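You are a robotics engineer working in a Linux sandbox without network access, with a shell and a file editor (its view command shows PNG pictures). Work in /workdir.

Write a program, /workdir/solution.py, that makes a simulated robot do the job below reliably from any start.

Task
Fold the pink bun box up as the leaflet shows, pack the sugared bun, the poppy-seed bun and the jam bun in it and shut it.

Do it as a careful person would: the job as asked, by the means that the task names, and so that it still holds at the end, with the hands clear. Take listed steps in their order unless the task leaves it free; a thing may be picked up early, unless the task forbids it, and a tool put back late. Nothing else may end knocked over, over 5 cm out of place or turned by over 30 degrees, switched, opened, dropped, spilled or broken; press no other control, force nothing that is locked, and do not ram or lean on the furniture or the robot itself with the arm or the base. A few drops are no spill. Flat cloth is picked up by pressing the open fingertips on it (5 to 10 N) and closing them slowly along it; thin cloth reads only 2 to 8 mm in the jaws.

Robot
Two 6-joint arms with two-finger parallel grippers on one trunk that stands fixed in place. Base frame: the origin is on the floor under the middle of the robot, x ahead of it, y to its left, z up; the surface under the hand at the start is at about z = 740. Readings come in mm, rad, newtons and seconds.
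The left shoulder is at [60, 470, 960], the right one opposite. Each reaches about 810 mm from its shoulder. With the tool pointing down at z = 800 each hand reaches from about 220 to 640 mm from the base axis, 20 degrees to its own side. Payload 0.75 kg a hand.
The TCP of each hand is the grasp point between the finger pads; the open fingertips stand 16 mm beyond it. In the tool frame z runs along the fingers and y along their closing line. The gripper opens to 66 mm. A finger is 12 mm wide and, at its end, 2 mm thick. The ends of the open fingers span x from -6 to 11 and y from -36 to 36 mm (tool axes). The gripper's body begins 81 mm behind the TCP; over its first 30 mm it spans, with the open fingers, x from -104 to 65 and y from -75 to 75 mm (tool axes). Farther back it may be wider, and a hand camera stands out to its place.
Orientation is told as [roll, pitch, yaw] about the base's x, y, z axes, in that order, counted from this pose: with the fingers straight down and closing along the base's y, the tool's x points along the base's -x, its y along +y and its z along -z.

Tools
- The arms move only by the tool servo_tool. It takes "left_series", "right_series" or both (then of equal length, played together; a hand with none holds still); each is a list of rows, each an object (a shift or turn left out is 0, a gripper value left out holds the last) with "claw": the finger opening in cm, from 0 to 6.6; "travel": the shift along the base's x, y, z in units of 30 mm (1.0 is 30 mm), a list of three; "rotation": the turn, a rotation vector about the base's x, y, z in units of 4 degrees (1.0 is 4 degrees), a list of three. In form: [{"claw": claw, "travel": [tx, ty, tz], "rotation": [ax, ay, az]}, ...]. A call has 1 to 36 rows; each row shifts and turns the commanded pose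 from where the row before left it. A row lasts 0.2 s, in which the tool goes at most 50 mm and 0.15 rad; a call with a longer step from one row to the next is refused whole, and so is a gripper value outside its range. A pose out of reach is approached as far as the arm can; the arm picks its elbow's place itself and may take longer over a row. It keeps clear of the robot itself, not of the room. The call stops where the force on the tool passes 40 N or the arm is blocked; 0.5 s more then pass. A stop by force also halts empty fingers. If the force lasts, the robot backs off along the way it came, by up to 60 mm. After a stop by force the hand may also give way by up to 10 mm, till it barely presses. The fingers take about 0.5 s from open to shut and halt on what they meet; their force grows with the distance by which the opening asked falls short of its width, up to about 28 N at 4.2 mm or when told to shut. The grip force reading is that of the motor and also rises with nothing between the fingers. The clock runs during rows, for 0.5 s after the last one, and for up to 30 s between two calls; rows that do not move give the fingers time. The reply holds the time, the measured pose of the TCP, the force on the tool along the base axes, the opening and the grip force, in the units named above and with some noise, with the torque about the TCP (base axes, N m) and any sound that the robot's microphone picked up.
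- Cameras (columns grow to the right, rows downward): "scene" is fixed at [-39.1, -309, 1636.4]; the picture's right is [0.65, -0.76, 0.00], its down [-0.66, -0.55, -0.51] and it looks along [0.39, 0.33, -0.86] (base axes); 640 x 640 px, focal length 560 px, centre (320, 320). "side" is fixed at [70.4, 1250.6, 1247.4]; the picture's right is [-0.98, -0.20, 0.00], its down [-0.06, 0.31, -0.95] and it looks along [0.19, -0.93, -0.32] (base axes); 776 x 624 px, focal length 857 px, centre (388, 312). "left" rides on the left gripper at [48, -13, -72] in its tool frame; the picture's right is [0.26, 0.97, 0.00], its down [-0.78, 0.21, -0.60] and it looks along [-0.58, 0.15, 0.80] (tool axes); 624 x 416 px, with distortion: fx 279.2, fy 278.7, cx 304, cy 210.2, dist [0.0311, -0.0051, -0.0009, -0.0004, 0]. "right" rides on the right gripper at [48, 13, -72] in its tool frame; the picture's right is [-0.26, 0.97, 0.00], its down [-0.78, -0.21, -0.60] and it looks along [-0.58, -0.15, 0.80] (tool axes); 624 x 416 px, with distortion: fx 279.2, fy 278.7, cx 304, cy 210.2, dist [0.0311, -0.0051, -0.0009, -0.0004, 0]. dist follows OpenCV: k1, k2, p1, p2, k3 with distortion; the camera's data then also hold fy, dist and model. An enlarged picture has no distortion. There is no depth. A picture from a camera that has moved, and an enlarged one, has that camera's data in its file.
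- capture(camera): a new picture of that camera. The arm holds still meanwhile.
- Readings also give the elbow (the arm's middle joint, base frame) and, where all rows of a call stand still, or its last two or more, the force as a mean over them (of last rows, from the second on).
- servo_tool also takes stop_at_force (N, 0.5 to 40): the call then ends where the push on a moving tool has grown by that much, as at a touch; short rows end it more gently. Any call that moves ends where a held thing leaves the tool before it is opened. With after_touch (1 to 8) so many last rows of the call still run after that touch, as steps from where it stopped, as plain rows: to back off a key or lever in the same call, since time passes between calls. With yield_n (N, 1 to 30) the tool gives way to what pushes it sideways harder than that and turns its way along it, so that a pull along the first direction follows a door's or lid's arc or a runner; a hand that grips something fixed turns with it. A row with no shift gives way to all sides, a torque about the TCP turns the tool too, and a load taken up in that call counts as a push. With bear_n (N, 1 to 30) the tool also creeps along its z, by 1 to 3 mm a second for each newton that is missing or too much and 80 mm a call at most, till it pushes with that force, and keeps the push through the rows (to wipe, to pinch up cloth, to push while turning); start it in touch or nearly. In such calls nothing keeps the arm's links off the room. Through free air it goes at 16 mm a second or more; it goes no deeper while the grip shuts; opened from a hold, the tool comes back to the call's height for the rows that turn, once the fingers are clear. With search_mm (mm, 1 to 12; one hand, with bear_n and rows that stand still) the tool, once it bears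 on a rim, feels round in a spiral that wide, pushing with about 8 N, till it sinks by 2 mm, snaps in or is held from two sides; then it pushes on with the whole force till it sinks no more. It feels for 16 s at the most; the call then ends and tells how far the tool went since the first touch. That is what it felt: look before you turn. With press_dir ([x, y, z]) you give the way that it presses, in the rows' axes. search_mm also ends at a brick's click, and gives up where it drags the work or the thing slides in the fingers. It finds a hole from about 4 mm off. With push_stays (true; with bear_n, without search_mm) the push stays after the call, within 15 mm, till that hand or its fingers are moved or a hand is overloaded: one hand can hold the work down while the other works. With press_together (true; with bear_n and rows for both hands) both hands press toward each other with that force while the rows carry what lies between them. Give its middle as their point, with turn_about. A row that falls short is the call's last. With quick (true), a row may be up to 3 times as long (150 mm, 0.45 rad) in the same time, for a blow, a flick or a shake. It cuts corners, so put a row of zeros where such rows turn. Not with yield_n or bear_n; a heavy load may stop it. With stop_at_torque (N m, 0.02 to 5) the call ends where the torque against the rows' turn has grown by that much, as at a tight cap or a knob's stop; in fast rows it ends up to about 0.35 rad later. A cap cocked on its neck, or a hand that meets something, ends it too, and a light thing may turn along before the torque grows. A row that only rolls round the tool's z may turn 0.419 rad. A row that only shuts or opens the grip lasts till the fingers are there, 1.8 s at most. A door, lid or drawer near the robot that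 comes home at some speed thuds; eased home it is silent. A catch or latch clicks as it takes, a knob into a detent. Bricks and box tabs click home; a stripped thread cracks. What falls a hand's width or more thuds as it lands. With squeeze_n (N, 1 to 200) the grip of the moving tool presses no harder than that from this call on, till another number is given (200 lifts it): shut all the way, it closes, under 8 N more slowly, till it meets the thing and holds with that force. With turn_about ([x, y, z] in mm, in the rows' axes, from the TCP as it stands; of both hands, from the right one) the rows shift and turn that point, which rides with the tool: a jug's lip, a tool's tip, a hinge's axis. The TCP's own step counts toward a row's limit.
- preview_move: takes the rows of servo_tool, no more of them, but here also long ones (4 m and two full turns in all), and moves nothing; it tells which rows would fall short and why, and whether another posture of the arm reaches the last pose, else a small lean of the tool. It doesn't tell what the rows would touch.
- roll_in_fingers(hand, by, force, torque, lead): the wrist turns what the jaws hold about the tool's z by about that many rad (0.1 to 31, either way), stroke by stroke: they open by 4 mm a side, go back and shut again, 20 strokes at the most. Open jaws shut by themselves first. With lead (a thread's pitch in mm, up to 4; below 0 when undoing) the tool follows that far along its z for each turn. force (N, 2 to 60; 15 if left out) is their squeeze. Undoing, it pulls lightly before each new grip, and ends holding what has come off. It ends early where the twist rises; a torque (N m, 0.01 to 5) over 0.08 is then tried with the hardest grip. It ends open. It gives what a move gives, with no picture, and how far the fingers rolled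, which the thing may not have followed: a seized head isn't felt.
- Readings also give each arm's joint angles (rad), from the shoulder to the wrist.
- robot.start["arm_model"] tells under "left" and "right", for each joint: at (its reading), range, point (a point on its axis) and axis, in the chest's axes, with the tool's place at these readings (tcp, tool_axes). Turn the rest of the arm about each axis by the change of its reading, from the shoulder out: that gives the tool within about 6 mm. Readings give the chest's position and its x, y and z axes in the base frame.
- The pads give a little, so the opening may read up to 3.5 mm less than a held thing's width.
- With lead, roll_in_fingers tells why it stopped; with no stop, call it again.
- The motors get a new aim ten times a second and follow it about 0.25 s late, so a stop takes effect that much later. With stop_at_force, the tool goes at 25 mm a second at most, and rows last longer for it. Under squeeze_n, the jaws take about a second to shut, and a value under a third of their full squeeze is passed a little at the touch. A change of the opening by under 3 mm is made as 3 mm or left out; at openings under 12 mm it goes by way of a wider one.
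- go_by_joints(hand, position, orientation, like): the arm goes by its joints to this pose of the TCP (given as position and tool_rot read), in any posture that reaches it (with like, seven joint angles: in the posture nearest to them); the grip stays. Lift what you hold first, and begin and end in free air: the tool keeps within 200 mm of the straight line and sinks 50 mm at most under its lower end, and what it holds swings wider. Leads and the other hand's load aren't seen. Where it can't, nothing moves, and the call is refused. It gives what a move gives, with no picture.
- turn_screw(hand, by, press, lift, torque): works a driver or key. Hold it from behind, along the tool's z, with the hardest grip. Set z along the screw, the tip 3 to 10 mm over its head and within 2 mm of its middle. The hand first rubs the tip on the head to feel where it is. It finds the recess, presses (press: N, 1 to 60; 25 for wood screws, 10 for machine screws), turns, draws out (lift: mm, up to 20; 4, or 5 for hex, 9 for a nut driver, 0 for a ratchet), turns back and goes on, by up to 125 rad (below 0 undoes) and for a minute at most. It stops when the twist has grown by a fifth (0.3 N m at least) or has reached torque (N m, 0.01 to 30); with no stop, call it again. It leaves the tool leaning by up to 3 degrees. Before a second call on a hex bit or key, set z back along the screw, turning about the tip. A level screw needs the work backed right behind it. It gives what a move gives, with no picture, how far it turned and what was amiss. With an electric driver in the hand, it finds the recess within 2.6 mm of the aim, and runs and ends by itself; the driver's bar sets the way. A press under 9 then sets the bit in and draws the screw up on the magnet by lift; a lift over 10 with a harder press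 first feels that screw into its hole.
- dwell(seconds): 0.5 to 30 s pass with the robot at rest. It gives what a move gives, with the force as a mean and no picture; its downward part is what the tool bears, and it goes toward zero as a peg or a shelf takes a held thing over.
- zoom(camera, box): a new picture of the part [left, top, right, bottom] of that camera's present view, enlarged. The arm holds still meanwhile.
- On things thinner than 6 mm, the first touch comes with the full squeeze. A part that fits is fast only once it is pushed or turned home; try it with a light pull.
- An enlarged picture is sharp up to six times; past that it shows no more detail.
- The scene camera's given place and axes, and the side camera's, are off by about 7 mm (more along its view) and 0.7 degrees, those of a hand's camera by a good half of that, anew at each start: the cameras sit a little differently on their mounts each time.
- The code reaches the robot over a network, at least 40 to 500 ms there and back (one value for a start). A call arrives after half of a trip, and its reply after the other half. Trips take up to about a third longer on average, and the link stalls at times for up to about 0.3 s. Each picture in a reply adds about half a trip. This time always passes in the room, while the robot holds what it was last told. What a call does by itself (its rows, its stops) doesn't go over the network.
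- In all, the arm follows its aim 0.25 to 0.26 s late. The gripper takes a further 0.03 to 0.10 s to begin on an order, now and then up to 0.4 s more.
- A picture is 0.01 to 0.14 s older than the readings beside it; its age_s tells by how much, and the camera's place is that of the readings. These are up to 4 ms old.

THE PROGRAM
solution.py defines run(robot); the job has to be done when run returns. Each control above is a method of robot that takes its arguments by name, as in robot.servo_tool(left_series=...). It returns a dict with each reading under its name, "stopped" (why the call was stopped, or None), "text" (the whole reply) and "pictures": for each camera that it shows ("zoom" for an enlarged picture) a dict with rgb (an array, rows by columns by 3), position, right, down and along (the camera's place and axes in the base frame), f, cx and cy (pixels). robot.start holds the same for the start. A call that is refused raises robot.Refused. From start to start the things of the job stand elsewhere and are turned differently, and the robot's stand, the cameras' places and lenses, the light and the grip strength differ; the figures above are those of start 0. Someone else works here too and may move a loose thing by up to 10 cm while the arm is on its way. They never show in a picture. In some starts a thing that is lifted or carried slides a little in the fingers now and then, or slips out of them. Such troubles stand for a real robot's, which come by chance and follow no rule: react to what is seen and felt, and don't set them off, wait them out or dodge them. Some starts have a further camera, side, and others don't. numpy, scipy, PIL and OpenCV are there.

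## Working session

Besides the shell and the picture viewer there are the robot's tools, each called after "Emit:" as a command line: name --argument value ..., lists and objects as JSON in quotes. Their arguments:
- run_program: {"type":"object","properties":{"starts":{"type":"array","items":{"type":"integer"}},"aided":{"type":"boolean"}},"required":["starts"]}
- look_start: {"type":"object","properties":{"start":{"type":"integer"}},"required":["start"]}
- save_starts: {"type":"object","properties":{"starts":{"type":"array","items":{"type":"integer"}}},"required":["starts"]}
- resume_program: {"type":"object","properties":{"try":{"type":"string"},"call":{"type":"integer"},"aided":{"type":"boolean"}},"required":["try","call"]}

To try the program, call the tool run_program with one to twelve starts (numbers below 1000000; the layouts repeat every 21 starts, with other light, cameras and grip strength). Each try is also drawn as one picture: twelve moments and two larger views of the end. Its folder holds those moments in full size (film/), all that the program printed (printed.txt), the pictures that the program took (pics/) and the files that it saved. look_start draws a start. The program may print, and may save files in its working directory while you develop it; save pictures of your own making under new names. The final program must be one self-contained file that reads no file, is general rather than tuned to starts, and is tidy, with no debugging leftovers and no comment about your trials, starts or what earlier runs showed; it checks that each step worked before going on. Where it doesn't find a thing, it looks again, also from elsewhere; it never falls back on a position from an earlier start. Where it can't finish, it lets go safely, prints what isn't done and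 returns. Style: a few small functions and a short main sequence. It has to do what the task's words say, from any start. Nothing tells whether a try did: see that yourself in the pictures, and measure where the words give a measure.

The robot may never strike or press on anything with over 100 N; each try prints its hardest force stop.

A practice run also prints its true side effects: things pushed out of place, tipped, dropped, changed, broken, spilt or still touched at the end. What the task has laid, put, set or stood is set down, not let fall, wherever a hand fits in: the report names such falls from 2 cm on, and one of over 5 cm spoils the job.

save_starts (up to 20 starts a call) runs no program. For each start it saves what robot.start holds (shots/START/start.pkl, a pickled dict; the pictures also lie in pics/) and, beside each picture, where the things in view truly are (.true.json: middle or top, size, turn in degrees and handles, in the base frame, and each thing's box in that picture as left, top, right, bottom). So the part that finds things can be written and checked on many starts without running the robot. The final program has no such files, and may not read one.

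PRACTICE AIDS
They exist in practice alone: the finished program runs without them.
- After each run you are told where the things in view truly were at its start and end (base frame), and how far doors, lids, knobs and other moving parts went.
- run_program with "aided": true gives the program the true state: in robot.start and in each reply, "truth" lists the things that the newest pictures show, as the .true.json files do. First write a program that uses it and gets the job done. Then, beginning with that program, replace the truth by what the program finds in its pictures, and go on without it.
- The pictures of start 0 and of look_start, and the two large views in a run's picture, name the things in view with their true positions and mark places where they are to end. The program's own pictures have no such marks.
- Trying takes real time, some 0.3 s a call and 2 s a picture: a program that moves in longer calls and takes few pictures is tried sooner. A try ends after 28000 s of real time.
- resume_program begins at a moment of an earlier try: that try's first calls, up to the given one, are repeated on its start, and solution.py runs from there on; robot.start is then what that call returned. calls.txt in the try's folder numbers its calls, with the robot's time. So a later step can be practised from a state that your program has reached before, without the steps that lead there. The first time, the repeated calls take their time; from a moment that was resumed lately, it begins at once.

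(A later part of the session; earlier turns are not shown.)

```bash
cd /workdir; cat dev/core.py dev/rig.py
```

```text
import cv2
import numpy as np
from scipy.ndimage import map_coordinates
from scipy.optimize import least_squares
from scipy.spatial.transform import Rotation

# Lengths are in mm, forces in N; angles are in degrees except for joints and rotation vectors.

TABLE = 740.0
UP = np.array([0.0, 0.0, 1.0])
DOWNWARD = np.diag([-1.0, 1.0, -1.0])


class Trouble(Exception):
    """A step cannot be done or did not work."""


def vec(*values):
    return np.array(values, float)


def unit(v):
    return v / (np.linalg.norm(v, axis=-1, keepdims=True) + 1e-12)


def rotation(v):
    return cv2.Rodrigues(np.asarray(v, float))[0]


def rotvec(R):
    return Rotation.from_matrix(R).as_rotvec()


def about(axis, degrees):
    return rotation(axis * np.radians(degrees))


def sind(degrees):
    return np.sin(np.radians(degrees))


def cosd(degrees):
    return np.cos(np.radians(degrees))


def between(a, b, degrees):
    """The direction that lies so many degrees from a toward b, the two being square to each other."""
    return a * cosd(degrees) + b * sind(degrees)


def aim(fingers, bulk):
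    """The tool's axes for fingers that point one way, with the hand's bulky side toward another."""
    z = unit(fingers)
    x = unit(z * (bulk @ z) - bulk)
    return np.array([x, np.cross(z, x), z]).T


# ---------------------------------------------------------------- arms

LINKS = np.array([[0, 0, 0], [59.55, 0, 299.7], [0, 0, 200], [0, 0, 100], [0, 0, 104.7], [0, 0, 95]])
JOINT_LOW = vec(-3.0, -1.78, 0.1, -3.0, -1.8, -3.0)
JOINT_HIGH = vec(3.0, 1.2, 3.05, 3.0, 2.15, 3.0)
RELAXED = vec(0, 0, 1.5, 0, 1.5, 0)
STIFFNESS = vec(65, 280, 250, 50, 75, 25)
TIP_X, TIP_Z = 3.8, 15.0
CLAW_STEP = 3.3


class Pose:
    """Where the point between the fingertips is to be, with the opening and the push to exert."""

    def __init__(self, tip, R, claw=None, push=(0, 0, 0)):
        self.tip, self.R, self.claw, self.push = np.array(tip, float), R, claw, np.array(push, float)

    def moved(self, shift=(0, 0, 0), claw=None, push=(0, 0, 0)):
        return Pose(self.tip + shift, self.R, self.claw if claw is None else claw, push)

    def drawn_back(self, distance):
        return self.moved(-self.R[:, 2] * distance)

    def toward(self, other, part):
        R = rotation(rotvec(other.R @ self.R.T) * part) @ self.R
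        claw = None if None in (self.claw, other.claw) else self.claw + (other.claw - self.claw) * part
        return Pose(self.tip + (other.tip - self.tip) * part, R, claw, self.push + (other.push - self.push) * part)


class Arm:
    """Kinematics of one arm, the errors of its readings, and the give of its joints."""

    def __init__(self, name, reply):
        self.name, self.side = name, 1 if name == 'left' else -1
        self.shoulder = vec(60, 470 * self.side, 960.2)
        self.axes = np.array([[0, 0, -1], [0, 1, 0], [0, 1, 0], [0, 0, -1], [0, 1, 0], [0, 0, -1]], float)
        self.axes[:, 2] *= self.side
        self.error = np.zeros((3, 6))
        self.bias = np.zeros(6)
        self.read(reply)
        self.aim = self.forward(self.q + self.sag(self.q))[:2]
        self.goal = self.pose()

    def read(self, reply):
        R = Rotation.from_euler('xyz', reply[self.name + '_tool_rot']).as_matrix() @ DOWNWARD
        self.reading = np.array(reply[self.name + '_position']), R
        joints = np.delete(reply[self.name + '_joint angles'], 2)
        p, Q, J = self.forward(joints)[:3]
        miss = np.r_[(self.reading[0] - p) / 1000, rotvec(R @ Q.T) * 0.1]
        J = J * vec(1, 1, 1, 0.1, 0.1, 0.1)[:, None]
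        self.q = joints + np.linalg.solve(J.T @ J + 0.01 * np.eye(6), J.T @ miss)
        self.width = reply[self.name + '_width']
        self.force = np.array(reply.get(self.name + '_mean force', reply[self.name + '_wrist_force']))

    def forward(self, q):
        p, R, points, axes = self.shoulder, np.eye(3), [], []
        for axis, angle, link in zip(self.axes, q, LINKS):
            points.append(p)
            axes.append(R @ axis)
            R = R @ rotation(axis * angle)
            p = p + R @ link
        points, axes = np.array(points), np.array(axes)
        return p, R, np.vstack([np.cross(axes, p - points).T / 1000, axes.T]), points

    def inverse(self, p, R, near):
        wrist = p - R[:, 2] * (LINKS[4, 2] + LINKS[5, 2]) - self.shoulder
        far, upper, fore = np.linalg.norm(wrist), np.linalg.norm(LINKS[1]), LINKS[2, 2] + LINKS[3, 2]
        if not 100 < far < upper + fore - 1:
            raise Trouble(f'a pose is out of the {self.name} arm\'s reach')
        heading, slope = np.arctan2(wrist[1], wrist[0]), np.arctan2(np.hypot(*wrist[:2]), wrist[2])
        lift = slope - np.arccos((upper ** 2 + far ** 2 - fore ** 2) / (2 * upper * far))
        lift -= np.arctan2(LINKS[1, 0], LINKS[1, 2])
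        dip = slope + np.arccos((fore ** 2 + far ** 2 - upper ** 2) / (2 * fore * far))
        M = (rotation([0, 0, heading]) @ rotation([0, dip, 0])).T @ R
        a, b, c = np.arctan2(M[1, 2], M[0, 2]), np.arccos(np.clip(M[2, 2], -1, 1)), np.arctan2(M[2, 1], -M[2, 0])
        options = np.array([[heading, lift, dip - lift, a, b, c], [heading, lift, dip - lift, a + np.pi, -b, c + np.pi]])
        options[:, [0, 3, 5]] *= -self.side
        options = near + (options - near + np.pi) % (2 * np.pi) - np.pi
        return options[np.argmin(np.abs(options - near).sum(1))]

    def weight(self, q):
        """Torque of the links' weight about each joint, in N m."""
        p, R, J, points = self.forward(q)
        centres = [(points[1] + points[2]) / 2, (points[2] + points[4]) / 2, points[4] * 0.45 + p * 0.55 - R[:, 0] * 12]
        torque = np.zeros(6)
        for centre, newtons, last in zip(centres, (7.8, 7.8, 8.8), (2, 3, 6)):
            torque[:last] += (np.cross(centre - points, -UP) * J[3:].T).sum(1)[:last] * newtons / 1000
        return torque

    def sag(self, q):
        return self.bias - self.weight(q) * vec(0, 2.1, 3.0, 8, 10, 0) / 1000

    def friction(self, q):
        return (vec(3.5, 3.5, 3.5, 3, 2.5, 5) + np.abs(self.weight(q)) * vec(0, 1.25, 1.6, 0, 0, 0)) / 1000

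    def correction(self, q, error=None):
        """Shift and turn from the tool's pose as read to its true one."""
        error = self.error if error is None else error
        p, _, J, _ = self.forward(q)
        twist = J @ error[0] + np.r_[error[1, 3:] + np.cross(error[1, :3], p - self.shoulder) / 1000, error[1, :3]]
        return twist[:3], rotation(twist[3:] / 1000)

    def pose(self):
        shift, turn = self.correction(self.q)
        R = turn @ self.reading[1]
        return Pose(self.reading[0] + shift + R @ vec(TIP_X, 0, TIP_Z), R, self.width)

    def joints_for(self, pose, near):
        tcp = pose.tip - pose.R @ vec(TIP_X, 0, TIP_Z)
        q = near
        for _ in range(2):
            shift, turn = self.correction(q)
            q = self.inverse(tcp - shift, turn.T @ pose.R, near)
        if (q < JOINT_LOW).any() or (q > JOINT_HIGH).any():
            raise Trouble(f'a pose is beyond the {self.name} arm\'s joints')
        return q

    def posture(self, poses, spare=8):
        """Joints at the first pose from which the arm can follow all the poses with a little to spare, or None."""
        poses = [pose.moved(unit(pose.tip - self.shoulder) * spare) for pose in poses]
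        for flipped in (False, True):
            try:
                q = self.inverse(poses[0].tip, poses[0].R, RELAXED)
                if flipped:
                    q = (q * vec(1, 1, 1, 1, -1, 1) + vec(1, 1, 1, 2, 1, 2) * np.pi) % (2 * np.pi) - np.pi
                first = q = self.joints_for(poses[0], q)
                for before, pose in zip(poses, poses[1:]):
                    for part in (0.5, 1):
                        q = self.joints_for(before.toward(pose, part), q)
                return first
            except Trouble:
                continue
        return None

    def reaches(self, poses):
        return self.posture(poses) is not None

    def rows(self, poses):
        """Servo rows through the poses, led ahead by what friction, weight and the push take away."""
        rows, q, lead = [], self.q, np.zeros(6)
        for pose in poses + [poses[-1], None]:
            if pose is None:
                pose, lead = poses[-1], lead * 0
            ahead = self.joints_for(pose, q)
            lead = np.where(np.abs(ahead - q) > 4e-4, np.sign(ahead - q), lead)
            q = ahead
            load = self.forward(q)[2][:3].T @ pose.push / STIFFNESS
            p, R = self.forward(q + lead * self.friction(q) + self.sag(q) + load)[:2]
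            rows.append((p, R))
        claws = [poses[-1].claw] * 3
        for pose in poses[-2::-1]:
            near_start = abs(pose.claw - self.goal.claw) < CLAW_STEP
            claws.append(claws[-1] if abs(pose.claw - claws[-1]) < CLAW_STEP else self.goal.claw if near_start else pose.claw)
        self.goal, self.goal_q = poses[-1], q
        return [(*row, claw) for row, claw in zip(rows, claws[::-1])]


class Hands:
    """Moves both arms along paths of poses."""

    def __init__(self, robot):
        self.robot = robot
        self.arms = {name: Arm(name, robot.start) for name in ('left', 'right')}
        self.heard = ''

    def take(self, reply):
        for arm in self.arms.values():
            arm.read(reply)
        self.heard += ' '.join(line for line in reply['text'].lower().split('\n') if 'click' in line)
        return reply

    def place(self, name, pose, near=RELAXED):
        """Go by the joints, which also makes the commanded pose known."""
        arm = self.arms[name]
        q = arm.joints_for(pose, near)
        p, R = arm.forward(q + arm.sag(q))[:2]
        angles = Rotation.from_matrix(R @ DOWNWARD).as_euler('xyz')
        self.take(self.robot.go_by_joints(hand=name, position=p.tolist(), orientation=angles.tolist(),
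                                          like=np.insert(q, 2, 0).tolist()))
        arm.aim, arm.goal = (p, R), pose.moved(claw=arm.goal.claw)

    def sample(self, paths, step, turn):
        """Cut paths with equally many poses into steps that both hands take together."""
        last = {name: self.arms[name].goal for name in paths}
        steps = {name: [] for name in paths}
        for i in range(max(map(len, paths.values()))):
            ahead = {name: path[min(i, len(path) - 1)] for name, path in paths.items()}
            count = 1
            for name, pose in ahead.items():
                pose = ahead[name] = pose.moved(claw=last[name].claw if pose.claw is None else None, push=pose.push)
                count = max(count, np.linalg.norm(pose.tip - last[name].tip) / step,
                            np.degrees(np.linalg.norm(rotvec(pose.R @ last[name].R.T))) / turn,
                            abs(pose.claw - last[name].claw) / 22, np.linalg.norm(pose.push - last[name].push) / 5)
            count = int(np.ceil(count - 1e-6))
            for name, pose in ahead.items():
                steps[name] += [last[name].toward(pose, (k + 1) / count) for k in range(count)]
            last = ahead
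        return steps

    def move(self, paths, step=25, turn=6, **options):
        """Follow the paths, given by hand as a pose or a list of poses. Tells why it was stopped, if it was."""
        paths = {name: path if isinstance(path, list) else [path] for name, path in paths.items()}
        aims = {name: self.arms[name].rows(poses) for name, poses in self.sample(paths, step, turn).items()}
        series = {name + '_series': [] for name in aims}
        for row in zip(*aims.values()):
            shifts = [(p - self.arms[name].aim[0], rotvec(R @ self.arms[name].aim[1].T))
                      for name, (p, R, _) in zip(aims, row)]
            parts = int(max(max(np.linalg.norm(d) / 49, np.linalg.norm(w) / 0.147) for d, w in shifts)) + 1
            for name, (p, R, claw), (d, w) in zip(aims, row, shifts):
                series[name + '_series'] += [{'travel': (d / 30 / parts).tolist(), 'claw': float(np.clip(claw / 10, 0, 6.6)),
                                              'rotation': (np.degrees(w) / 4 / parts).tolist()}] * parts
                self.arms[name].aim = p, R
        for i in range(0, len(next(iter(series.values()))), 36):
            reply = self.take(self.robot.servo_tool(**{key: rows[i:i + 36] for key, rows in series.items()}, **options))
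            if 'out of reach' in reply['text']:
                raise Trouble('an arm cannot go where it has to')
            if reply['stopped']:
                for name in aims:
                    arm = self.arms[name]
                    arm.aim, arm.goal = arm.forward(arm.q + arm.sag(arm.q))[:2], arm.pose().moved(claw=arm.goal.claw)
                return reply['stopped']
        return None

    def grip(self, name, claw, squeeze=200):
        self.take(self.robot.servo_tool(**{name + '_series': [{'claw': claw / 10}]}, squeeze_n=squeeze))
        self.arms[name].goal.claw = claw

    def wait(self, seconds):
        self.take(self.robot.dwell(seconds=seconds))

    def settle(self, paths, within=1.0, **options):
        """Move through free air, then creep up on the last poses until the readings agree."""
        stopped = self.move(paths, **options)
        for _ in range(4):
            off = {name: self.arms[name].goal for name in paths
                   if np.linalg.norm(self.arms[name].pose().tip - self.arms[name].goal.tip) > within}
            if stopped or not off:
                break
            for name in off:
                arm = self.arms[name]
                arm.bias += np.clip(arm.goal_q - arm.q, -0.01, 0.01) * 0.35
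            stopped = self.move(off)
        return stopped


# ---------------------------------------------------------------- moving about the box

OTHER = {'left': 'right', 'right': 'left'}


class Rig:
    """The hands and the eyes, with the moves that all steps share."""

    def __init__(self, robot):
        self.robot, self.hands = robot, Hands(robot)
        self.arms, self.move, self.eyes = self.hands.arms, self.hands.move, Eyes(self.hands)

    @property
    def box(self):
        return self.eyes.box

    def travel(self, name, pose, back=70, then=()):
        """Go to a pose by way of one drawn back along the fingers, in a posture that suits the poses to follow."""
        posture = self.arms[name].posture([pose.drawn_back(back), pose, *then], 0)
        if posture is None:
            raise Trouble(f'the {name} hand cannot reach its work')
        self.hands.place(name, pose.drawn_back(back), posture)
        self.hands.settle({name: pose})

    def retreat(self, name, back=80):
        goal = self.arms[name].goal
        self.move({name: [goal.drawn_back(3), goal.drawn_back(back)]})

    def park(self, name):
        self.hands.place(name, Pose(vec(270, 400 * SIDES[name], 1020), DOWNWARD))

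    def first_in_reach(self, name, paths):
        """The first of the paths that the arm can follow."""
        for index, path in enumerate(paths):
            if self.arms[name].reaches([path[0].drawn_back(70)] + path):
                return index
        raise Trouble(f'the {name} hand cannot reach its work')

    def look(self, name):
        picture = self.eyes.shoot(name)
        found = self.eyes.track(picture)
        dbg_look(self, picture, found)
        return found

    def locate(self, name):
        """Look at the box, and search for it if it is not where it was."""
        if self.look(name):
            return
        pictures = [self.eyes.shoot(name), self.eyes.shoot('scene')]
        self.eyes.search(pictures, 112, 40)
        if not self.eyes.track(pictures[0]):
            raise Trouble('the box is not to be seen')

    def pressing(self, name, box, u, v):
        """The pose in which a hand presses on the flat card, leaning to its own side."""
        inward = -SIDES[name] * box.v
        return Pose(box.at(u, v, CARD + 2.7), aim(between(-UP, inward, 33), inward), 14)

    def hold(self, name, u=22, v=84, push=18):
        pose = self.pressing(name, self.box, u, v * SIDES[name])
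        self.travel(name, pose.moved(UP * 6))
        self.move({name: pose.moved(push=-UP * push)}, step=3)

    def drag(self, place, push=7):
        """Slide the box to a place with a hand on either end."""
        start, spots = self.box, {}
        for name, s in SIDES.items():
            options = [(30, v * s) for v in (84, 135, 200, 0)]
            paths = [[self.pressing(name, box, *spot) for box in (start, Box(place, start.angles))] for spot in options]
            spots[name] = options[self.first_in_reach(name, paths)]
            self.travel(name, self.pressing(name, start, *spots[name]).moved(UP * 6))

        def poses(where, height, force):
            return {name: self.pressing(name, Box(where, start.angles), *spot).moved(UP * height, push=-UP * force)
                    for name, spot in spots.items()}

        def line():
            left, right = (arm.pose().tip for arm in self.arms.values())
            return (left + right) / 2, np.degrees(np.arctan2(*(left - right)[1::-1]))

        self.move(poses(start.place, 0, push), step=3)
        (middle, heading), reached, target = line(), start.place, vec(*place)
        for _ in range(3):
            way = [poses(reached + (target - reached) * k / 6, 0, push) for k in range(1, 7)]
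            self.move({name: [step[name] for step in way] for name in spots}, step=8, turn=2)
            now, turn = line()[0], line()[1] - heading
            reached = np.r_[(now + about(UP, turn) @ (start.origin - middle))[:2], start.place[2] + turn]
            log('drag', reached, self.robot.folds())
            if (np.abs(place - reached) < (5, 5, 2)).all():
                break
            target = target + (place - reached)
        self.move(poses(reached, 8, 0))
        self.move({name: pose.drawn_back(90) for name, pose in poses(reached, 8, 0).items()})
        self.eyes.forget(PLACE, vec(6, 6, 3), reached)
        for name in SIDES:
            self.locate(name)


def survey(rig):
    """Find the blank, and look at it from several sides with each hand to learn where the hands truly are."""
    eyes = rig.eyes
    pictures = [Picture(rig.robot.start['pictures'][name], name, rig.arms.get(name)) for name in ('left', 'right', 'scene')]
    for picture in pictures[:2]:
        eyes.find_fingers(picture, 66)
    eyes.x[PLACE] = 380, 150, 0
    eyes.search(pictures, 256, 64)
    for picture in pictures:
        eyes.track(picture)
    rig.park('right')
    for name, arm in rig.arms.items():
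        for u, v, height, swing, lean in ((-90, 0, 170, -25, 10), (-40, 90, 110, -60, 0), (-60, -60, 90, 3, 25),
                                          (-110, 20, 60, -25, 0), (60, 40, 130, -35, -15)):
            spot = rig.box.at(u, v * arm.side, height)
            out = unit((spot - arm.shoulder) * [1, 1, 0])
            views = [[Pose(spot - out * back, about(np.cross(out, UP), lean + min(back / 4, 20))
                           @ about(UP, swing * arm.side) @ DOWNWARD, 66)] for back in range(0, 400, 20)]
            rig.move({name: views[rig.first_in_reach(name, views)]}, step=45, turn=8)
            rig.look(name)
        rig.park(name)
```

```bash
cd /workdir; cat dev/ops.py dev/dbg.py dev/s5.py dev/s7.py
```

```text
# ---------------------------------------------------------------- folding

def pinch_path(box, edge, out, bulk, tilt, top):
    """One pad finds a flat flap's edge while the other fingertip presses on the card; then the hand rocks back."""
    out, bulk = box.R @ out, box.R @ bulk

    def tilted(angle):
        return between(out, UP, angle) * 33, aim(between(-UP, out, angle), bulk)

    def finding(angle, gap, height=0, down=0, inward=0):
        half, R = tilted(angle)
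        return Pose(box.at(*edge, height) + out * gap - half, R, 66, -UP * down - out * inward)

    def rocking(angle):
        half, R = tilted(angle)
        return Pose(box.at(*edge, CARD) - out * 67 + half, R, 52, -UP * 22)

    return ([finding(-4, 4, 12), finding(-4, 4, 5), finding(-4, 3, 0, 3), finding(-4, -1, 0, 3, 2),
             finding(tilt, -1, 0, 3, 1), finding(tilt, -1, 0, 22)],
            [rocking(angle) for angle in np.arange(tilt + 0.5, 3, 0.5)], [rocking(angle) for angle in np.linspace(6, top, 5)])


def pinch_up(rig, name, crease, edge, bulk, top):
    """Raise a flap's edge off the table."""
    out, arm = PANELS[crease][2], rig.arms[name]
    rig.travel(name, pinch_path(rig.box, edge, out, bulk, 0, top)[0][0])
    for tilt in (-1.2, -0.6, -1.8, -1.2):
        rig.locate(name)
        find, lift, rock = pinch_path(rig.box, edge, out, bulk, tilt, top)
        rig.hands.settle({name: find[1]})
        rig.move({name: find[2:]}, step=2)
        rig.hands.grip(name, 52, 6); st(rig, 'squeezed', name)
        rig.move({name: lift})
        held = arm.width > 56
        if held:
            rig.move({name: rock}, turn=4, squeeze_n=12); st(rig, 'rocked', name)
            rig.hands.wait(2)
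        rig.hands.grip(name, 66)
        rig.move({name: [arm.goal.moved(UP * 8 + rig.box.R @ out * 8), find[0].moved(UP * 40)]})
        rig.eyes.expect(crease, held * (top * 0.55 - 4), 6)
        rig.eyes.loosen(4, 2)
        rig.locate(name); st(rig, 'free', name)
        if rig.box.angles[crease] > 4:
            return
        rig.move({name: find[0]})
    raise Trouble(f'the {crease} does not come up')


def sweep_path(box, crease, edge, bulk, end, leans, pitch):
    """One pad takes a flap's raised edge along and lays the flap over."""
    _, at, out, _ = PANELS[crease]
    length, start = (vec(*edge, 0) - at) @ out, box.angles[crease]
    hinge, out, bulk = box.at(*(edge - out[:2] * length), CARD / 2), box.R @ out, box.R @ bulk
    below = min((length * sind(start) - 0.5) / sind(84 - leans[0]), 0.3 * length)

    def pad(angle, gap=0, press=0, height=0):
        lean = np.interp(angle, (50, 178), leans)
        R = aim(between(between(-UP, -out, lean), bulk, pitch), bulk)
        outer, along = R[:, 1] * np.sign(R[:, 1] @ out), between(out, UP, angle)
        depth = np.interp(angle, (50 - leans[0], 80 - leans[0], 178), (below, 0.3 * length, 0.42 * length))
        point = hinge + along * length - between(out, UP, max(angle, 84 - lean)) * depth + out * gap
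        point[2] = max(point[2], TABLE + 4.9 * abs(R[2, 0]) + 2.3 * abs(outer[2]) + CARD * 2 * angle / 180) + height
        claw = np.interp(angle, (90, 140), (66, 36))
        return Pose(point - outer * claw / 2, R, claw, -along * press)

    return [pad(start, 7, 0, 10), pad(start, 6)] + [pad(a, 0, np.interp(a, (40, 70), (3, 0))) for a in np.linspace(start, end, 14)]


def sweep_over(rig, name, crease, edge, bulk, end=178, hold=1):
    options = (((2, 2), 0), ((2, 30), 0), ((14, 30), 0), ((14, 30), 20), ((20, 45), 22), ((28, 48), 30))
    if crease != 'front':
        options = options[2:]
    choice = options[rig.first_in_reach(name, [sweep_path(rig.box, crease, edge, bulk, end, *option) for option in options])]
    rig.travel(name, sweep_path(rig.box, crease, edge, bulk, end, *choice)[0])
    rig.locate(name)
    path = sweep_path(rig.box, crease, edge, bulk, end, *choice); log(choice)
    rig.hands.settle({name: path[1]})
    steps(rig, name, path[2:], step=8)
    rig.hands.wait(hold)
    rig.move({name: [pose.moved(UP * 3) for pose in path[:6:-1]] + [path[6].moved(UP * 50)]}, step=15)
    rig.eyes.expect(crease, 90, 8)
    rig.eyes.loosen(2, 1)
    rig.look(name); st(rig, 'done', name)


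def straddle(leading, trailing, R):
    """The pose with one pad at a point, and the other so far from it along the closing line (a vector)."""
    return Pose(leading + trailing / 2, R, np.linalg.norm(trailing))


def roll_path(hinge, out, inward, fingers, bulk, radius):
    """One finger sweeps a standing flap round its crease while the other backs the panel that bears it."""
    R = aim(fingers, bulk)
    path = []
    for angle in (-55, -20, 10, 40, 70, 100, 125, 145, 160, 168):
        point = between(out, inward, angle) * radius
        behind = np.interp(angle, (100, 160, 176), (14, 4, 1))
        path.append(straddle(hinge + point, -inward * max(point @ inward + behind, 2), R))
    return path


def clamp_pose(box, name):
    inward = -SIDES[name] * box.v
    wall = between(-box.u, UP, box.angles['front'])
    return Pose(box.on('front', -53.5 - 36, 58 * SIDES[name]), aim(between(-wall, inward, 33), inward), 30)


def clamp_front(rig, name):
    """Take the standing front wall between the fingers and press it on the table."""
    rig.travel(name, clamp_pose(rig.box, name).drawn_back(45))
    rig.locate(name)
    pose = clamp_pose(rig.box, name)
    rig.hands.settle({name: pose})
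    rig.hands.grip(name, 0)
    rig.move({name: pose.moved(claw=0, push=-UP * 10)}); st(rig, 'clamped', name)


def roll_ear(rig, side):
    def paths():
        box = rig.box
        out, inward = box.v * SIDES[side], box.turns[NAMES.index('front')][:, 2]
        hinge = box.on('front', -53.5 - 28, 103.5 * SIDES[side])
        return [roll_path(hinge, out, inward, between(-between(-box.u, UP, box.angles['front']), -out, lean), -out, 29)
                for lean in (28, 38)]

    choice = rig.first_in_reach(side, paths())
    rig.travel(side, paths()[choice][0].drawn_back(45))
    rig.locate(side)
    path = paths()[choice]; log(choice)
    rig.hands.settle({side: path[0]})
    steps(rig, side, path[1:], step=10)
    rig.move({side: [path[-1].moved(rig.box.u * 20, 66), path[-1].moved(rig.box.u * 20 + UP * 60, 66)]})
    rig.eyes.expect(f'{side} front ear', 92, 8)
    rig.eyes.loosen(2, 1)
    rig.look(side); st(rig, 'done', side)


def crank_pose(box, angle):
    """The jaws hold the left back ear and carry it round the back wall's crease, pressing the box on the table."""
    point = box.folded({'back': angle, 'left back ear': 90}).on('left back ear', 53.5 + 9, 103.5 + 40)
    R = aim(between(-UP, box.u, np.interp(angle, (0, 56, 75), (-32, 24, 26))), -box.u)
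    down, back = np.interp(angle, (0, 8, 30, 60), (12, 22, 12, 9)), np.interp(angle, (0, 8, 30), (0, 4, 0))
    return Pose(point, R, 0, -UP * down - box.u * back)


def raise_back(rig):
    rig.travel('left', crank_pose(rig.box, 0).moved(UP * 45, 50), 15)
    rig.locate('left')
    box, angle = rig.box, 89
    path = [crank_pose(box, a) for a in np.linspace(0, angle, 12)]
    rig.hands.settle({'left': [path[0].moved(UP * 30, 36), path[0].moved(claw=30)]})
    rig.hands.grip('left', 0); st(rig, 'gripped', 'left')
    steps(rig, 'left', path, step=4)
    rig.eyes.expect('left back ear', 90, 3)
    rig.eyes.expect('back', 88, 3)
    rig.eyes.loosen(2, 1)
    for _ in range(4):
        rig.look('scene')
        short = 89.5 - rig.box.angles['back']; log('back seen', rig.box.angles['back'], true_back(rig))
        if abs(short) < 1.2:
            return
        angle += short
        rig.move({'left': crank_pose(box, angle)})
        rig.eyes.expect('back', 89.5, 3)


def rim_path(box, side, rows):
    """Rows: the outer fingertip (outward from the side wall's crease, height), pitch, opening, push down and inward."""
    out, path = box.v * SIDES[side], []
    for far, height, lean, pitch, claw, *push in rows:
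        R = aim(between(between(-UP, -out, lean), box.u, pitch), box.u)
        pose = straddle(box.at(6, 105.7 * SIDES[side], height) + out * far, between(-out, UP, lean) * claw, R)
        path.append(pose.moved(push=-UP * push[0] - out * push[1]) if push else pose)
    return path


INNER_SWEEP = [(138, 16, 25, 0, 0), (137, 3, 25, 0, 0), (125, 3, 25, 0, 0), (121, 15, 25, 0, 0), (114, 30, 25, 3, 0), (99, 45, 25, 6, 0),
               (83, 49, 25, 8, 0), (68, 48, 25, 12, 0), (51, 43, 25, 16, 0), (39, 31, 25, 18, 0), (33, 17, 25, 18, 0), (31, 7, 25, 18, 0, 2, 0)]


def crease_inner(rig, side):
    """Lay the inner wall over, so that it stays standing."""
    rig.travel(side, rim_path(rig.box, side, INNER_SWEEP)[0].moved(UP * 60, 66), 30)
    rig.locate(side)
    path = rim_path(rig.box, side, INNER_SWEEP)
    rig.hands.settle({side: [path[0].moved(UP * 30), path[1]]})
    steps(rig, side, path[2:], step=8, turn=4)
    rig.hands.wait(5)
    rig.move({side: [pose.moved() for pose in path[-2:5:-1]] + [path[6].moved(UP * 50, 66)]}, step=12)
    rig.eyes.expect(f'{side} inner', 92, 6)
    rig.eyes.expect(f'{side} top', 9, 2)


def crease_outer(rig, side):
    """Wedge a fingertip under the outer wall's end and lift it once, so that it stays off the table."""
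    def pose(angle, radius, press=0, down=0):
        far, height = radius * cosd(angle), 1.3 + radius * sind(angle)
        return wall_pose(rig.box, side, -1, 6, far, height, 38, 0, 0, down + press * sind(angle), press * cosd(angle))

    rig.hands.settle({side: [pose(0, 78).moved(UP * 75), pose(0, 78).moved(UP * 25), pose(0, 77).moved(UP * 3)]})
    steps(rig, side, [pose(0, 76, 0, 4)], step=2)
    steps(rig, side, [pose(0, 67, 0, 3), pose(0, 66, 5, 3)], step=2)
    steps(rig, side, [pose(2, 66, 5), pose(6, 66, 5), pose(12, 66, 4)], step=2)
    steps(rig, side, [pose(angle, 64, 3) for angle in range(22, 80, 11)], step=6)
    rig.hands.wait(1)
    rig.move({side: [pose(60, 66), pose(40, 72), pose(25, 85), pose(25, 85).moved(UP * 75)]}, step=12)
    rig.eyes.expect(f'{side} outer', 30, 12)
    rig.look(side); st(rig, 'outer', side)


def wall_pose(box, side, finger, u, far, height, lean, roll, yaw=0, down=0, inward=0):
    """The open hand comes from outside a side wall, with the corner of its upper (1) or lower (-1) finger at a point."""
    out = box.v * SIDES[side]
    ahead, along = between(-out, box.u, yaw), between(box.u, out, yaw)
    above = between(ahead, UP, lean)
    bulk = between(along, above, roll)
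    corner = between(above, -along, roll) * 33 - bulk * 4.9 * min(roll / 20, 1)
    point = box.at(u, 105.7 * SIDES[side], height) + out * far
    return Pose(point - corner * finger, aim(between(-UP, ahead, lean), bulk), 66, -UP * down - out * inward)


# The outer wall's angle, the lower fingertip's distance from its crease and from its face, the hand's lean and roll.
WALL_RISE = [(18, 85, 1, 54, 0), (18, 58, 1, 54, 0), (30, 55, 1, 57, 0), (40, 55, 1, 57, 5), (50, 53, 1, 57, 18), (60, 51, 1, 60, 30),
             (70, 48, 1, 64, 40), (80, 46, 1, 67, 48), (90, 45, 1, 70, 53)]


def rise_path(box, side):
    return [wall_pose(box, side, -1, 18, along * cosd(angle) + gap * sind(angle),
                      CARD / 2 + along * sind(angle) - gap * cosd(angle), lean, roll)
            for angle, along, gap, lean, roll in WALL_RISE]


# The upper fingertip's place (outward from the crease, height), the hand's roll and yaw, its push down and inward.
TOP_TOUCH = [(-8, 68, 58, 1, 0, 0), (-8, 66, 60, 2, 6, 0)]
TOP_BEND = [(-9, 66, 60, 9, 12, 1), (-10, 65, 60, 11, 17, 3), (-12, 64, 60, 12, 20, 4), (-13, 63, 60, 12, 24, 3),
            (-13, 63, 60, 12, 24, 0), (-12, 64, 60, 8, 14, 0), (-11, 65, 60, 5, 9, 0)]
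TOP_LOCK = [(-11, 64, 60, 5, 15, 1), (-11, 63, 60, 6, 21, 2), (-11, 62, 60, 6, 26, 2), (-11, 62, 60, 6, 30, 1)]


def top_path(box, side, rows):
    """The upper finger's edge presses on the wall's top while the lower finger backs the wall."""
    return [wall_pose(box, side, 1, -38, far, height, 70, *rest) for far, height, *rest in rows]


def home_path(box, side):
    """From inside the box, the shut fingers swing the inner wall down against the ears."""
    out = box.v * SIDES[side]
    R = aim(between(between(-UP, out, 46), box.u, 6), -box.u)
    return [Pose(box.at(4, 105.7 * SIDES[side], height) + out * far, R, 0, out * push) for far, height, push in
            ((-52, 90, 0), (-48, 64, 0), (-42, 42, 0), (-30, 26, 1), (-17, 17, 2), (-9, 14, 3), (-6, 14, 4))]


def raise_wall(rig, side):
    path = rise_path(rig.box, side)
    rig.travel(side, path[0].drawn_back(30).moved(UP * 30), 20, path + top_path(rig.box, side, TOP_BEND))
    rig.locate(side)
    path = rise_path(rig.box, side)
    rig.hands.settle({side: path[:2]}, step=10)
    steps(rig, side, path[2:], step=6, turn=4)


def lock_wall(rig, side):
    far = OTHER[side]
    steps(rig, side, top_path(rig.box, side, TOP_TOUCH + TOP_BEND * (side == 'right')), step=3, turn=4)
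    rig.hands.grip(far, 30); st(rig, 'let go', side)
    rig.retreat(far, 90)
    path = home_path(rig.box, side)
    rig.travel(far, path[0], 40, path)
    steps(rig, far, path[1:], step=6)
    rig.hands.heard = ''
    for pose in top_path(rig.box, side, TOP_LOCK):
        rig.move({side: pose}, step=3); st(rig, f'press', side, far)
        if 'click' in rig.hands.heard:
            break


# ---------------------------------------------------------------- dev only
import pickle, time
from PIL import Image
np.set_printoptions(precision=1, suppress=True, linewidth=220)
LOG = open('log.txt', 'w')
def log(*a): print(*a, file=LOG, flush=True)
QUIET = ('.png', 'stops so far', 'stopped in row', 'taken', 'joints allow', 'of its own')
SHORT = {'front wall': 'front', 'back wall': 'back', 'tuck flap': 'tuck'}
SHOW = []
class Spy:
    """Wraps the robot, keeps the truth."""
    def __init__(s, robot):
        s._r = robot; s.start = robot.start; s.Refused = robot.Refused; s.truth = {}; s.n = 0; s.calls = 0; s.t = 0; s.fresh = []; s.note(robot.start)
    def note(s, r):
        s.t = r.get('time', s.t)
        if 'truth' in r: s.fresh = []
        for t in r.get('truth', []):
            k = t['name'].replace('pink bun box', '').strip() or 'box'
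            k = SHORT.get(k, k).replace('outer wall', 'outer').replace('wall top', 'top').replace('inner wall', 'inner').replace('lid wing', 'wing')
            s.truth[k] = t; s.fresh.append(k)
        for l in r.get('text', '').split('\n'):
            if l.strip() and not l.startswith(('left_', 'right_', 'time', 'chest', 'truth', '[', '{')) and not any(w in l for w in QUIET) or any(w in l.lower() for w in ('click', 'sound', 'hear')): log('  TEXT', s.t, l[:300])
        for k in r:
            if not k.startswith(('left', 'right', 'chest', 'time', 'text', 'truth', 'pictures', 'stopped', 'arm_model', 'taken')) and 'times' not in k: log('  KEY', k, str(r[k])[:100])
        if r.get('stopped'): log('  STOP', s.t, str(r['stopped'])[:150])
        if 'left_position' in r: s.last = r
        return r
    def __getattr__(s, k):
        def f(**kw):
            s.calls += 1
            return s.note(getattr(s._r, k)(**kw))
        return f
    def folds(s):
        b = s.truth.get('box')
        if not b: return ''
        ab = lambda k: ''.join(w[0] for w in k.split()) if ' ' in k else k
        return f"{b['centre']} {b['yaw'] + 90:.0f} t{b['tilt']} " + ' '.join(f"{ab(k)}{'' if k in s.fresh else '?'}={s.truth[k]['now']:.0f}" for k in CREASES if k in s.truth and abs(s.truth[k]['now']) > 0.6 and (not SHOW or any(w in k for w in SHOW)))
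    def save(s, name, rgb):
        s.n += 1; Image.fromarray(rgb).save(f'v{s.n:02d}_{name}.png')
    def snap(s, name, p=None, half=200, cam=None):
        cam = cam or CAM[0]
        c = s.start['pictures'].get(cam) if 'pictures' in s.start else None
        if c is None:
            if not hasattr(s, '_' + cam) or callable(getattr(s, '_' + cam)): s.__dict__['_' + cam] = s.capture(camera=cam)['pictures'][cam]
            c = s.__dict__['_' + cam]
        d = np.array(p) - c['position']; z = d @ c['along']; k = half * c['f'] / z; Hh, W = c['rgb'].shape[:2]
        u, v = c['cx'] + c['f'] * (d @ c['right']) / z, c['cy'] + c['f'] * (d @ c['down']) / z
        b = [int(max(0, u - k)), int(max(0, v - k * .75)), int(min(W, u + k)), int(min(Hh, v + k * .75))]
        s.save(name, s.zoom(camera=cam, box=b)['pictures']['zoom']['rgb'])
def overlay(E, pic):
    im = pic.rgb.copy(); box = E.box; view = E.view(pic)
    for i, (_, _, _, o) in enumerate(PANELS.values()):
        P = box.points(np.full(len(o), i), np.c_[o, np.zeros(len(o))])
        if ((P - view[0]) @ view[1][:, 2]).min() > 20: cv2.polylines(im, [np.round(pic.project(P, view) * 8).astype(np.int32)], True, (0, 255, 255), 1, cv2.LINE_AA, 3)
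    return im
def st(rig, tag, *hs):
    b = rig.box; out = []
    for h in hs:
        a = rig.arms[h]; p = a.pose()
        out.append(f"{h[0]} tip{(p.tip - b.origin) @ b.R} off{(p.tip - a.goal.tip) @ b.R} F{a.force @ b.R} w{a.width}")
    log(f'{tag} t={rig.robot.t:.0f}', *out, '|', rig.robot.folds())
SAVE_LOOKS = [False]
def ab(k): return ''.join(w[0] for w in k.split()) if ' ' in k else k
def dbg_look(rig, pic, found):
    if not found or SAVE_LOOKS[0]:
        b = rig.box
        log('   look', pic.camera, found, rig.eyes.good, '/', rig.eyes.shown, b.place, ' '.join(f'{ab(k)}={a:.0f}' for k, a in b.angles.items() if abs(a) > 1.5))
        if not found or SAVE_LOOKS[0] > 1: rig.robot.save('look', overlay(rig.eyes, pic))
FINE = [False]; CAM = ['side']
def steps(rig, name, path, snaps=(), **kw):
    if not FINE[0]:
        stop = rig.move({name: path}, **kw); st(rig, 'path', name); return stop
    rig.robot.capture(camera='side')
    for i, p in enumerate(path):
        stop = rig.move({name: p}, **kw); st(rig, f' {i}', name)
        if i in snaps or (FINE[0] is not True and i in FINE[0]): rig.robot.snap(f'p{i}', p.tip + UP * 20, 120)
        if stop: return stop
def true_back(rig):
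    T = rig.robot.truth
    for k, v in (('right wing', 0), ('left wing', 0), ('lid', 0)):
        if k in rig.robot.fresh:
            w = (vec(*T[k]['centre']) - vec(*T['box']['centre'])) @ about(UP, T['box']['yaw'] + 90)
            return round(90 - np.degrees(np.arctan2(w[0] - 53.5, w[2])), 1)
def cheat(rig):
    for c in ('scene', 'side'): rig.robot.capture(camera=c)
    T = rig.robot.truth
    for k in CREASES:
        if k in T and abs(T[k]['now'] - rig.box.angles[k]) > 4: rig.eyes.expect(k, T[k]['now'], 1.5)
    b = T['box']; p = vec(*b['centre'][:2], b['yaw'] + 90)
    if np.abs(p - rig.box.place).max() > 4: log('CHEAT place', p, rig.box.place); rig.eyes.forget(PLACE, vec(2, 2, 1), p)
    log('TRUE', rig.robot.folds())
def checkpoint(rig, name):
    cheat(rig)
    rig.hands.take(rig.robot.dwell(seconds=0.5))
    state = dict(name=name, calls=rig.robot.calls, eyes={k: v for k, v in vars(rig.eyes).items() if k not in ('hands', 'robot')}, truth=rig.robot.truth,
                 rig={k: v for k, v in vars(rig).items() if k not in ('hands', 'robot', 'arms', 'move', 'eyes')},
                 arms={n: {**vars(a), 'goal': vars(a.goal)} for n, a in rig.arms.items()})
    pickle.dump(state, open(f'ck_{name}.pkl', 'wb')); log('CHECKPOINT', name, rig.robot.calls)
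def stages(robot, steps, until=None):
    import base64, traceback
    robot = Spy(robot); rig = Rig(robot); names = [n for n, _ in steps]; first = 0
    if RESUME:
        state = pickle.loads(base64.b64decode(RESUME)); first = names.index(state['name']) + 1
        vars(rig.eyes).update(state['eyes']); vars(rig).update(state['rig']); robot.calls = state['calls']; robot.truth = state['truth']
        for n, a in rig.arms.items(): vars(a).update(state['arms'][n]); a.goal = Pose(**a.goal)
    try:
        for n, f in steps[first:]:
            log('==', n); f(rig); checkpoint(rig, n)
            if n == until: break
    except Exception:
        log(traceback.format_exc()[-700:])
        try: robot.snap('fail', rig.box.at(0, 0, 70), 260)
        except Exception: pass
    return rig
RESUME = None

X, Y = vec(1, 0, 0), vec(0, 1, 0)
def s_survey(rig):
    survey(rig)
    for _ in range(2):
        if abs(rig.box.place[2]) > 4 or abs(rig.box.place[1] - Y0) > 10: rig.drag(vec(345, Y0, 0)); st(rig, 'dragged', 'left')
    rig.park('right')
def s_pinch(rig):
    SAVE_LOOKS[0] = 1
    pinch_up(rig, 'left', 'left inner', (0, 231), X, 35)
    pinch_up(rig, 'left', 'left back ear', (79, 151.8), X, 38)
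    pinch_up(rig, 'left', 'right back ear', (79, -151.8), X, 38)
    pinch_up(rig, 'left', 'right inner', (0, -231), X, 35)
    pinch_up(rig, 'left', 'front', (-114.7, 22), Y, 28)
def s_front(rig):
    SAVE_LOOKS[0] = 1
    rig.hold('right', 26, 76, 26)
    sweep_over(rig, 'left', 'front', (-114.7, 22), Y, 158, 8)
def s_lbe(rig):
    sweep_over(rig, 'left', 'left back ear', (79, 151.8), X, 163)
def s_rbe(rig):
    SAVE_LOOKS[0] = 1
    rig.retreat('right'); rig.retreat('left', 30)
    rig.hold('left', 26, 76, 26)
    sweep_over(rig, 'right', 'right back ear', (79, -151.8), X, 163)
def s_rfe(rig):
    SAVE_LOOKS[0] = 1
    rig.retreat('right', 60); rig.retreat('left', 90)
    clamp_front(rig, 'left')
    roll_ear(rig, 'right')
def s_crank(rig):
    rig.hands.grip('left', 30); rig.retreat('left'); rig.park('right')
    raise_back(rig)
def s_rwall(rig):
    FINE[0] = (11, 14, 16)
    CAM[0] = 'scene'
    assert rig.robot.truth['back']['now'] > 80
    roll_wall(rig, 'right')
    rig.robot.snap('right', rig.box.at(0, 0, 60), 200)
Y0 = 190
STEPS = [('survey', s_survey), ('pinch', s_pinch), ('front', s_front), ('lbe', s_lbe), ('rbe', s_rbe), ('rfe', s_rfe), ('crank', s_crank),
 ('rwall', s_rwall)]
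def run(robot):
    stages(robot, STEPS)
def s_prep(rig):
    rig.hands.grip('left', 30); rig.retreat('left'); rig.hold('left', 8, 76, 26)
    crease_inner(rig, 'right')
def s_outer(rig):
    crease_outer(rig, 'right')
def s_crank(rig):
    rig.retreat('left'); rig.park('right')
    raise_back(rig)
def s_rise(rig): raise_wall(rig, 'right')
def s_lock(rig):
    CAM[0] = 'scene'; FINE[0] = (8,)
    lock_wall(rig, 'right')
STEPS[-2:] = [('prep', s_prep), ('outer', s_outer), ('crank', s_crank), ('rise', s_rise), ('lock', s_lock)]
SHOW[:] = ['right', 'back', 'front']
```

Emit:
resume_program --try "066_start10" --call 238 --aided true

```text
start 10: the program ran to its end; ended at 567 s after 105 calls; force stops 0; side effects: bb box right side is still touched; bb box right roll is still touched; bb box right inner is still touched; picture: runs/067_start10/film.png
truly, at the start (base frame, mm): pink bun box middle [320.0, 189.0, 741.0], turned -112.0 degrees; sugared bun middle [425.0, -267.0, 762.0], turned -126.0 degrees; pink bun box inside top [324.0, 188.0, 742.0], turned -112.0 degrees; poppy-seed bun middle [357.0, -216.0, 762.0], turned -57.0 degrees; jam bun middle [289.0, -165.0, 762.0], turned 14.0 degrees; bun platter middle [357.0, -216.0, 745.0], turned 54.0 degrees; pink bun box right inner wall middle [244.0, 1.0, 741.0], turned to 0.0 degrees (shut 90.0, open 0.0); pink bun box right outer wall middle [269.0, 62.0, 741.0], turned to -0.0 degrees (shut 90.0, open 0.0); pink bun box right front ear middle [196.0, 102.0, 741.0], turned to -0.0 degrees (shut 90.0, open 0.0); pink bun box right wall top middle [256.0, 31.0, 741.0], turned to 0.0 degrees (shut 90.0, open 0.0); pink bun box right back ear middle [349.0, 40.0, 741.0], turned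 to 0.0 degrees (shut 90.0, open 0.0); pink bun box front wall middle [242.0, 221.0, 741.0], turned to 0.0 degrees (shut 90.0, open 0.0); pink bun box right lid wing middle [432.0, 14.0, 741.0], turned to 0.0 degrees (shut 90.0, open 0.0); pink bun box back wall middle [399.0, 157.0, 741.0], turned to -0.0 degrees (shut 90.0, open 0.0); pink bun box lid middle [476.0, 126.0, 741.0], turned to -0.0 degrees (shut 90.0, open 0.0); pink bun box left front ear middle [291.0, 338.0, 741.0], turned to -0.0 degrees (shut 90.0, open 0.0)
truly, at the end (base frame, mm): pink bun box middle [355.0, 191.0, 741.0], turned -92.0 degrees; sugared bun middle [425.0, -267.0, 762.0], turned -126.0 degrees; pink bun box inside top [359.0, 191.0, 742.0], turned -92.0 degrees; poppy-seed bun middle [357.0, -216.0, 762.0], turned -57.0 degrees; jam bun middle [289.0, -165.0, 762.0], turned 14.0 degrees; pink bun box right wall top middle [351.0, 88.0, 804.0], turned to 73.4 degrees (shut 90.0, open 0.0); pink bun box right inner wall middle [351.0, 92.0, 774.0], turned to 103.9 degrees (shut 90.0, open 0.0); pink bun box right outer wall middle [351.0, 86.0, 772.0], turned to 90.2 degrees (shut 90.0, open 0.0); pink bun box right front ear middle [320.0, 89.0, 771.0], turned to 89.8 degrees (shut 90.0, open 0.0); pink bun box right back ear middle [385.0, 87.0, 773.0], turned to 91.2 degrees (shut 90.0, open 0.0); pink bun box right lid wing middle [419.0, 68.0, 855.0], turned to 0.2 degrees (shut 90.0, open 0.0); pink bun box front wall middle [301.0, 193.0, 772.0], turned to 88.3 degrees (shut 90.0, open 0.0); pink bun box back wall middle [413.0, 189.0, 772.0], turned to 82.4 degrees (shut 90.0, open 0.0); pink bun box lid middle [424.0, 188.0, 854.0], turned to -0.2 degrees (shut 90.0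, open 0.0); pink bun box left back ear middle [393.0, 294.0, 773.0], turned to 88.2 degrees (shut 90.0, open 0.0); pink bun box tuck flap middle [435.0, 188.0, 934.0], turned to -0.0 degrees (shut 90.0, open 0.0)
truly, parts that move: pink bun box right inner wall turns from 90 (shut) to 0 (open) degrees: 0 at the start, 0 to 155.8 on the way, 103.9 at the end; pink bun box right outer wall turns from 90 (shut) to 0 (open) degrees: -0 at the start, -0 to 90.4 on the way, 90.2 at the end; pink bun box right front ear turns from 90 (shut) to 0 (open) degrees: -0 at the start, -30 to 166.6 on the way, 89.8 at the end; pink bun box right wall top turns from 90 (shut) to 0 (open) degrees: 0 at the start, -1.1 to 88.1 on the way, 73.4 at the end; pink bun box right back ear turns from 90 (shut) to 0 (open) degrees: 0 at the start, 0 to 172 on the way, 91.2 at the end; pink bun box front wall turns from 90 (shut) to 0 (open) degrees: 0 at the start, 0 to 151 on the way, 88.3 at the end; pink bun box right lid wing turns from 90 (shut) to 0 (open) degrees: 0 at the start, 0 to 0.3 on the way, 0.2 at the end; pink bun box back wall turns from 90 (shut) to 0 (open) degrees: -0 at the start, -0.2 to 88.2 on the way, 82.4 at the end
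```

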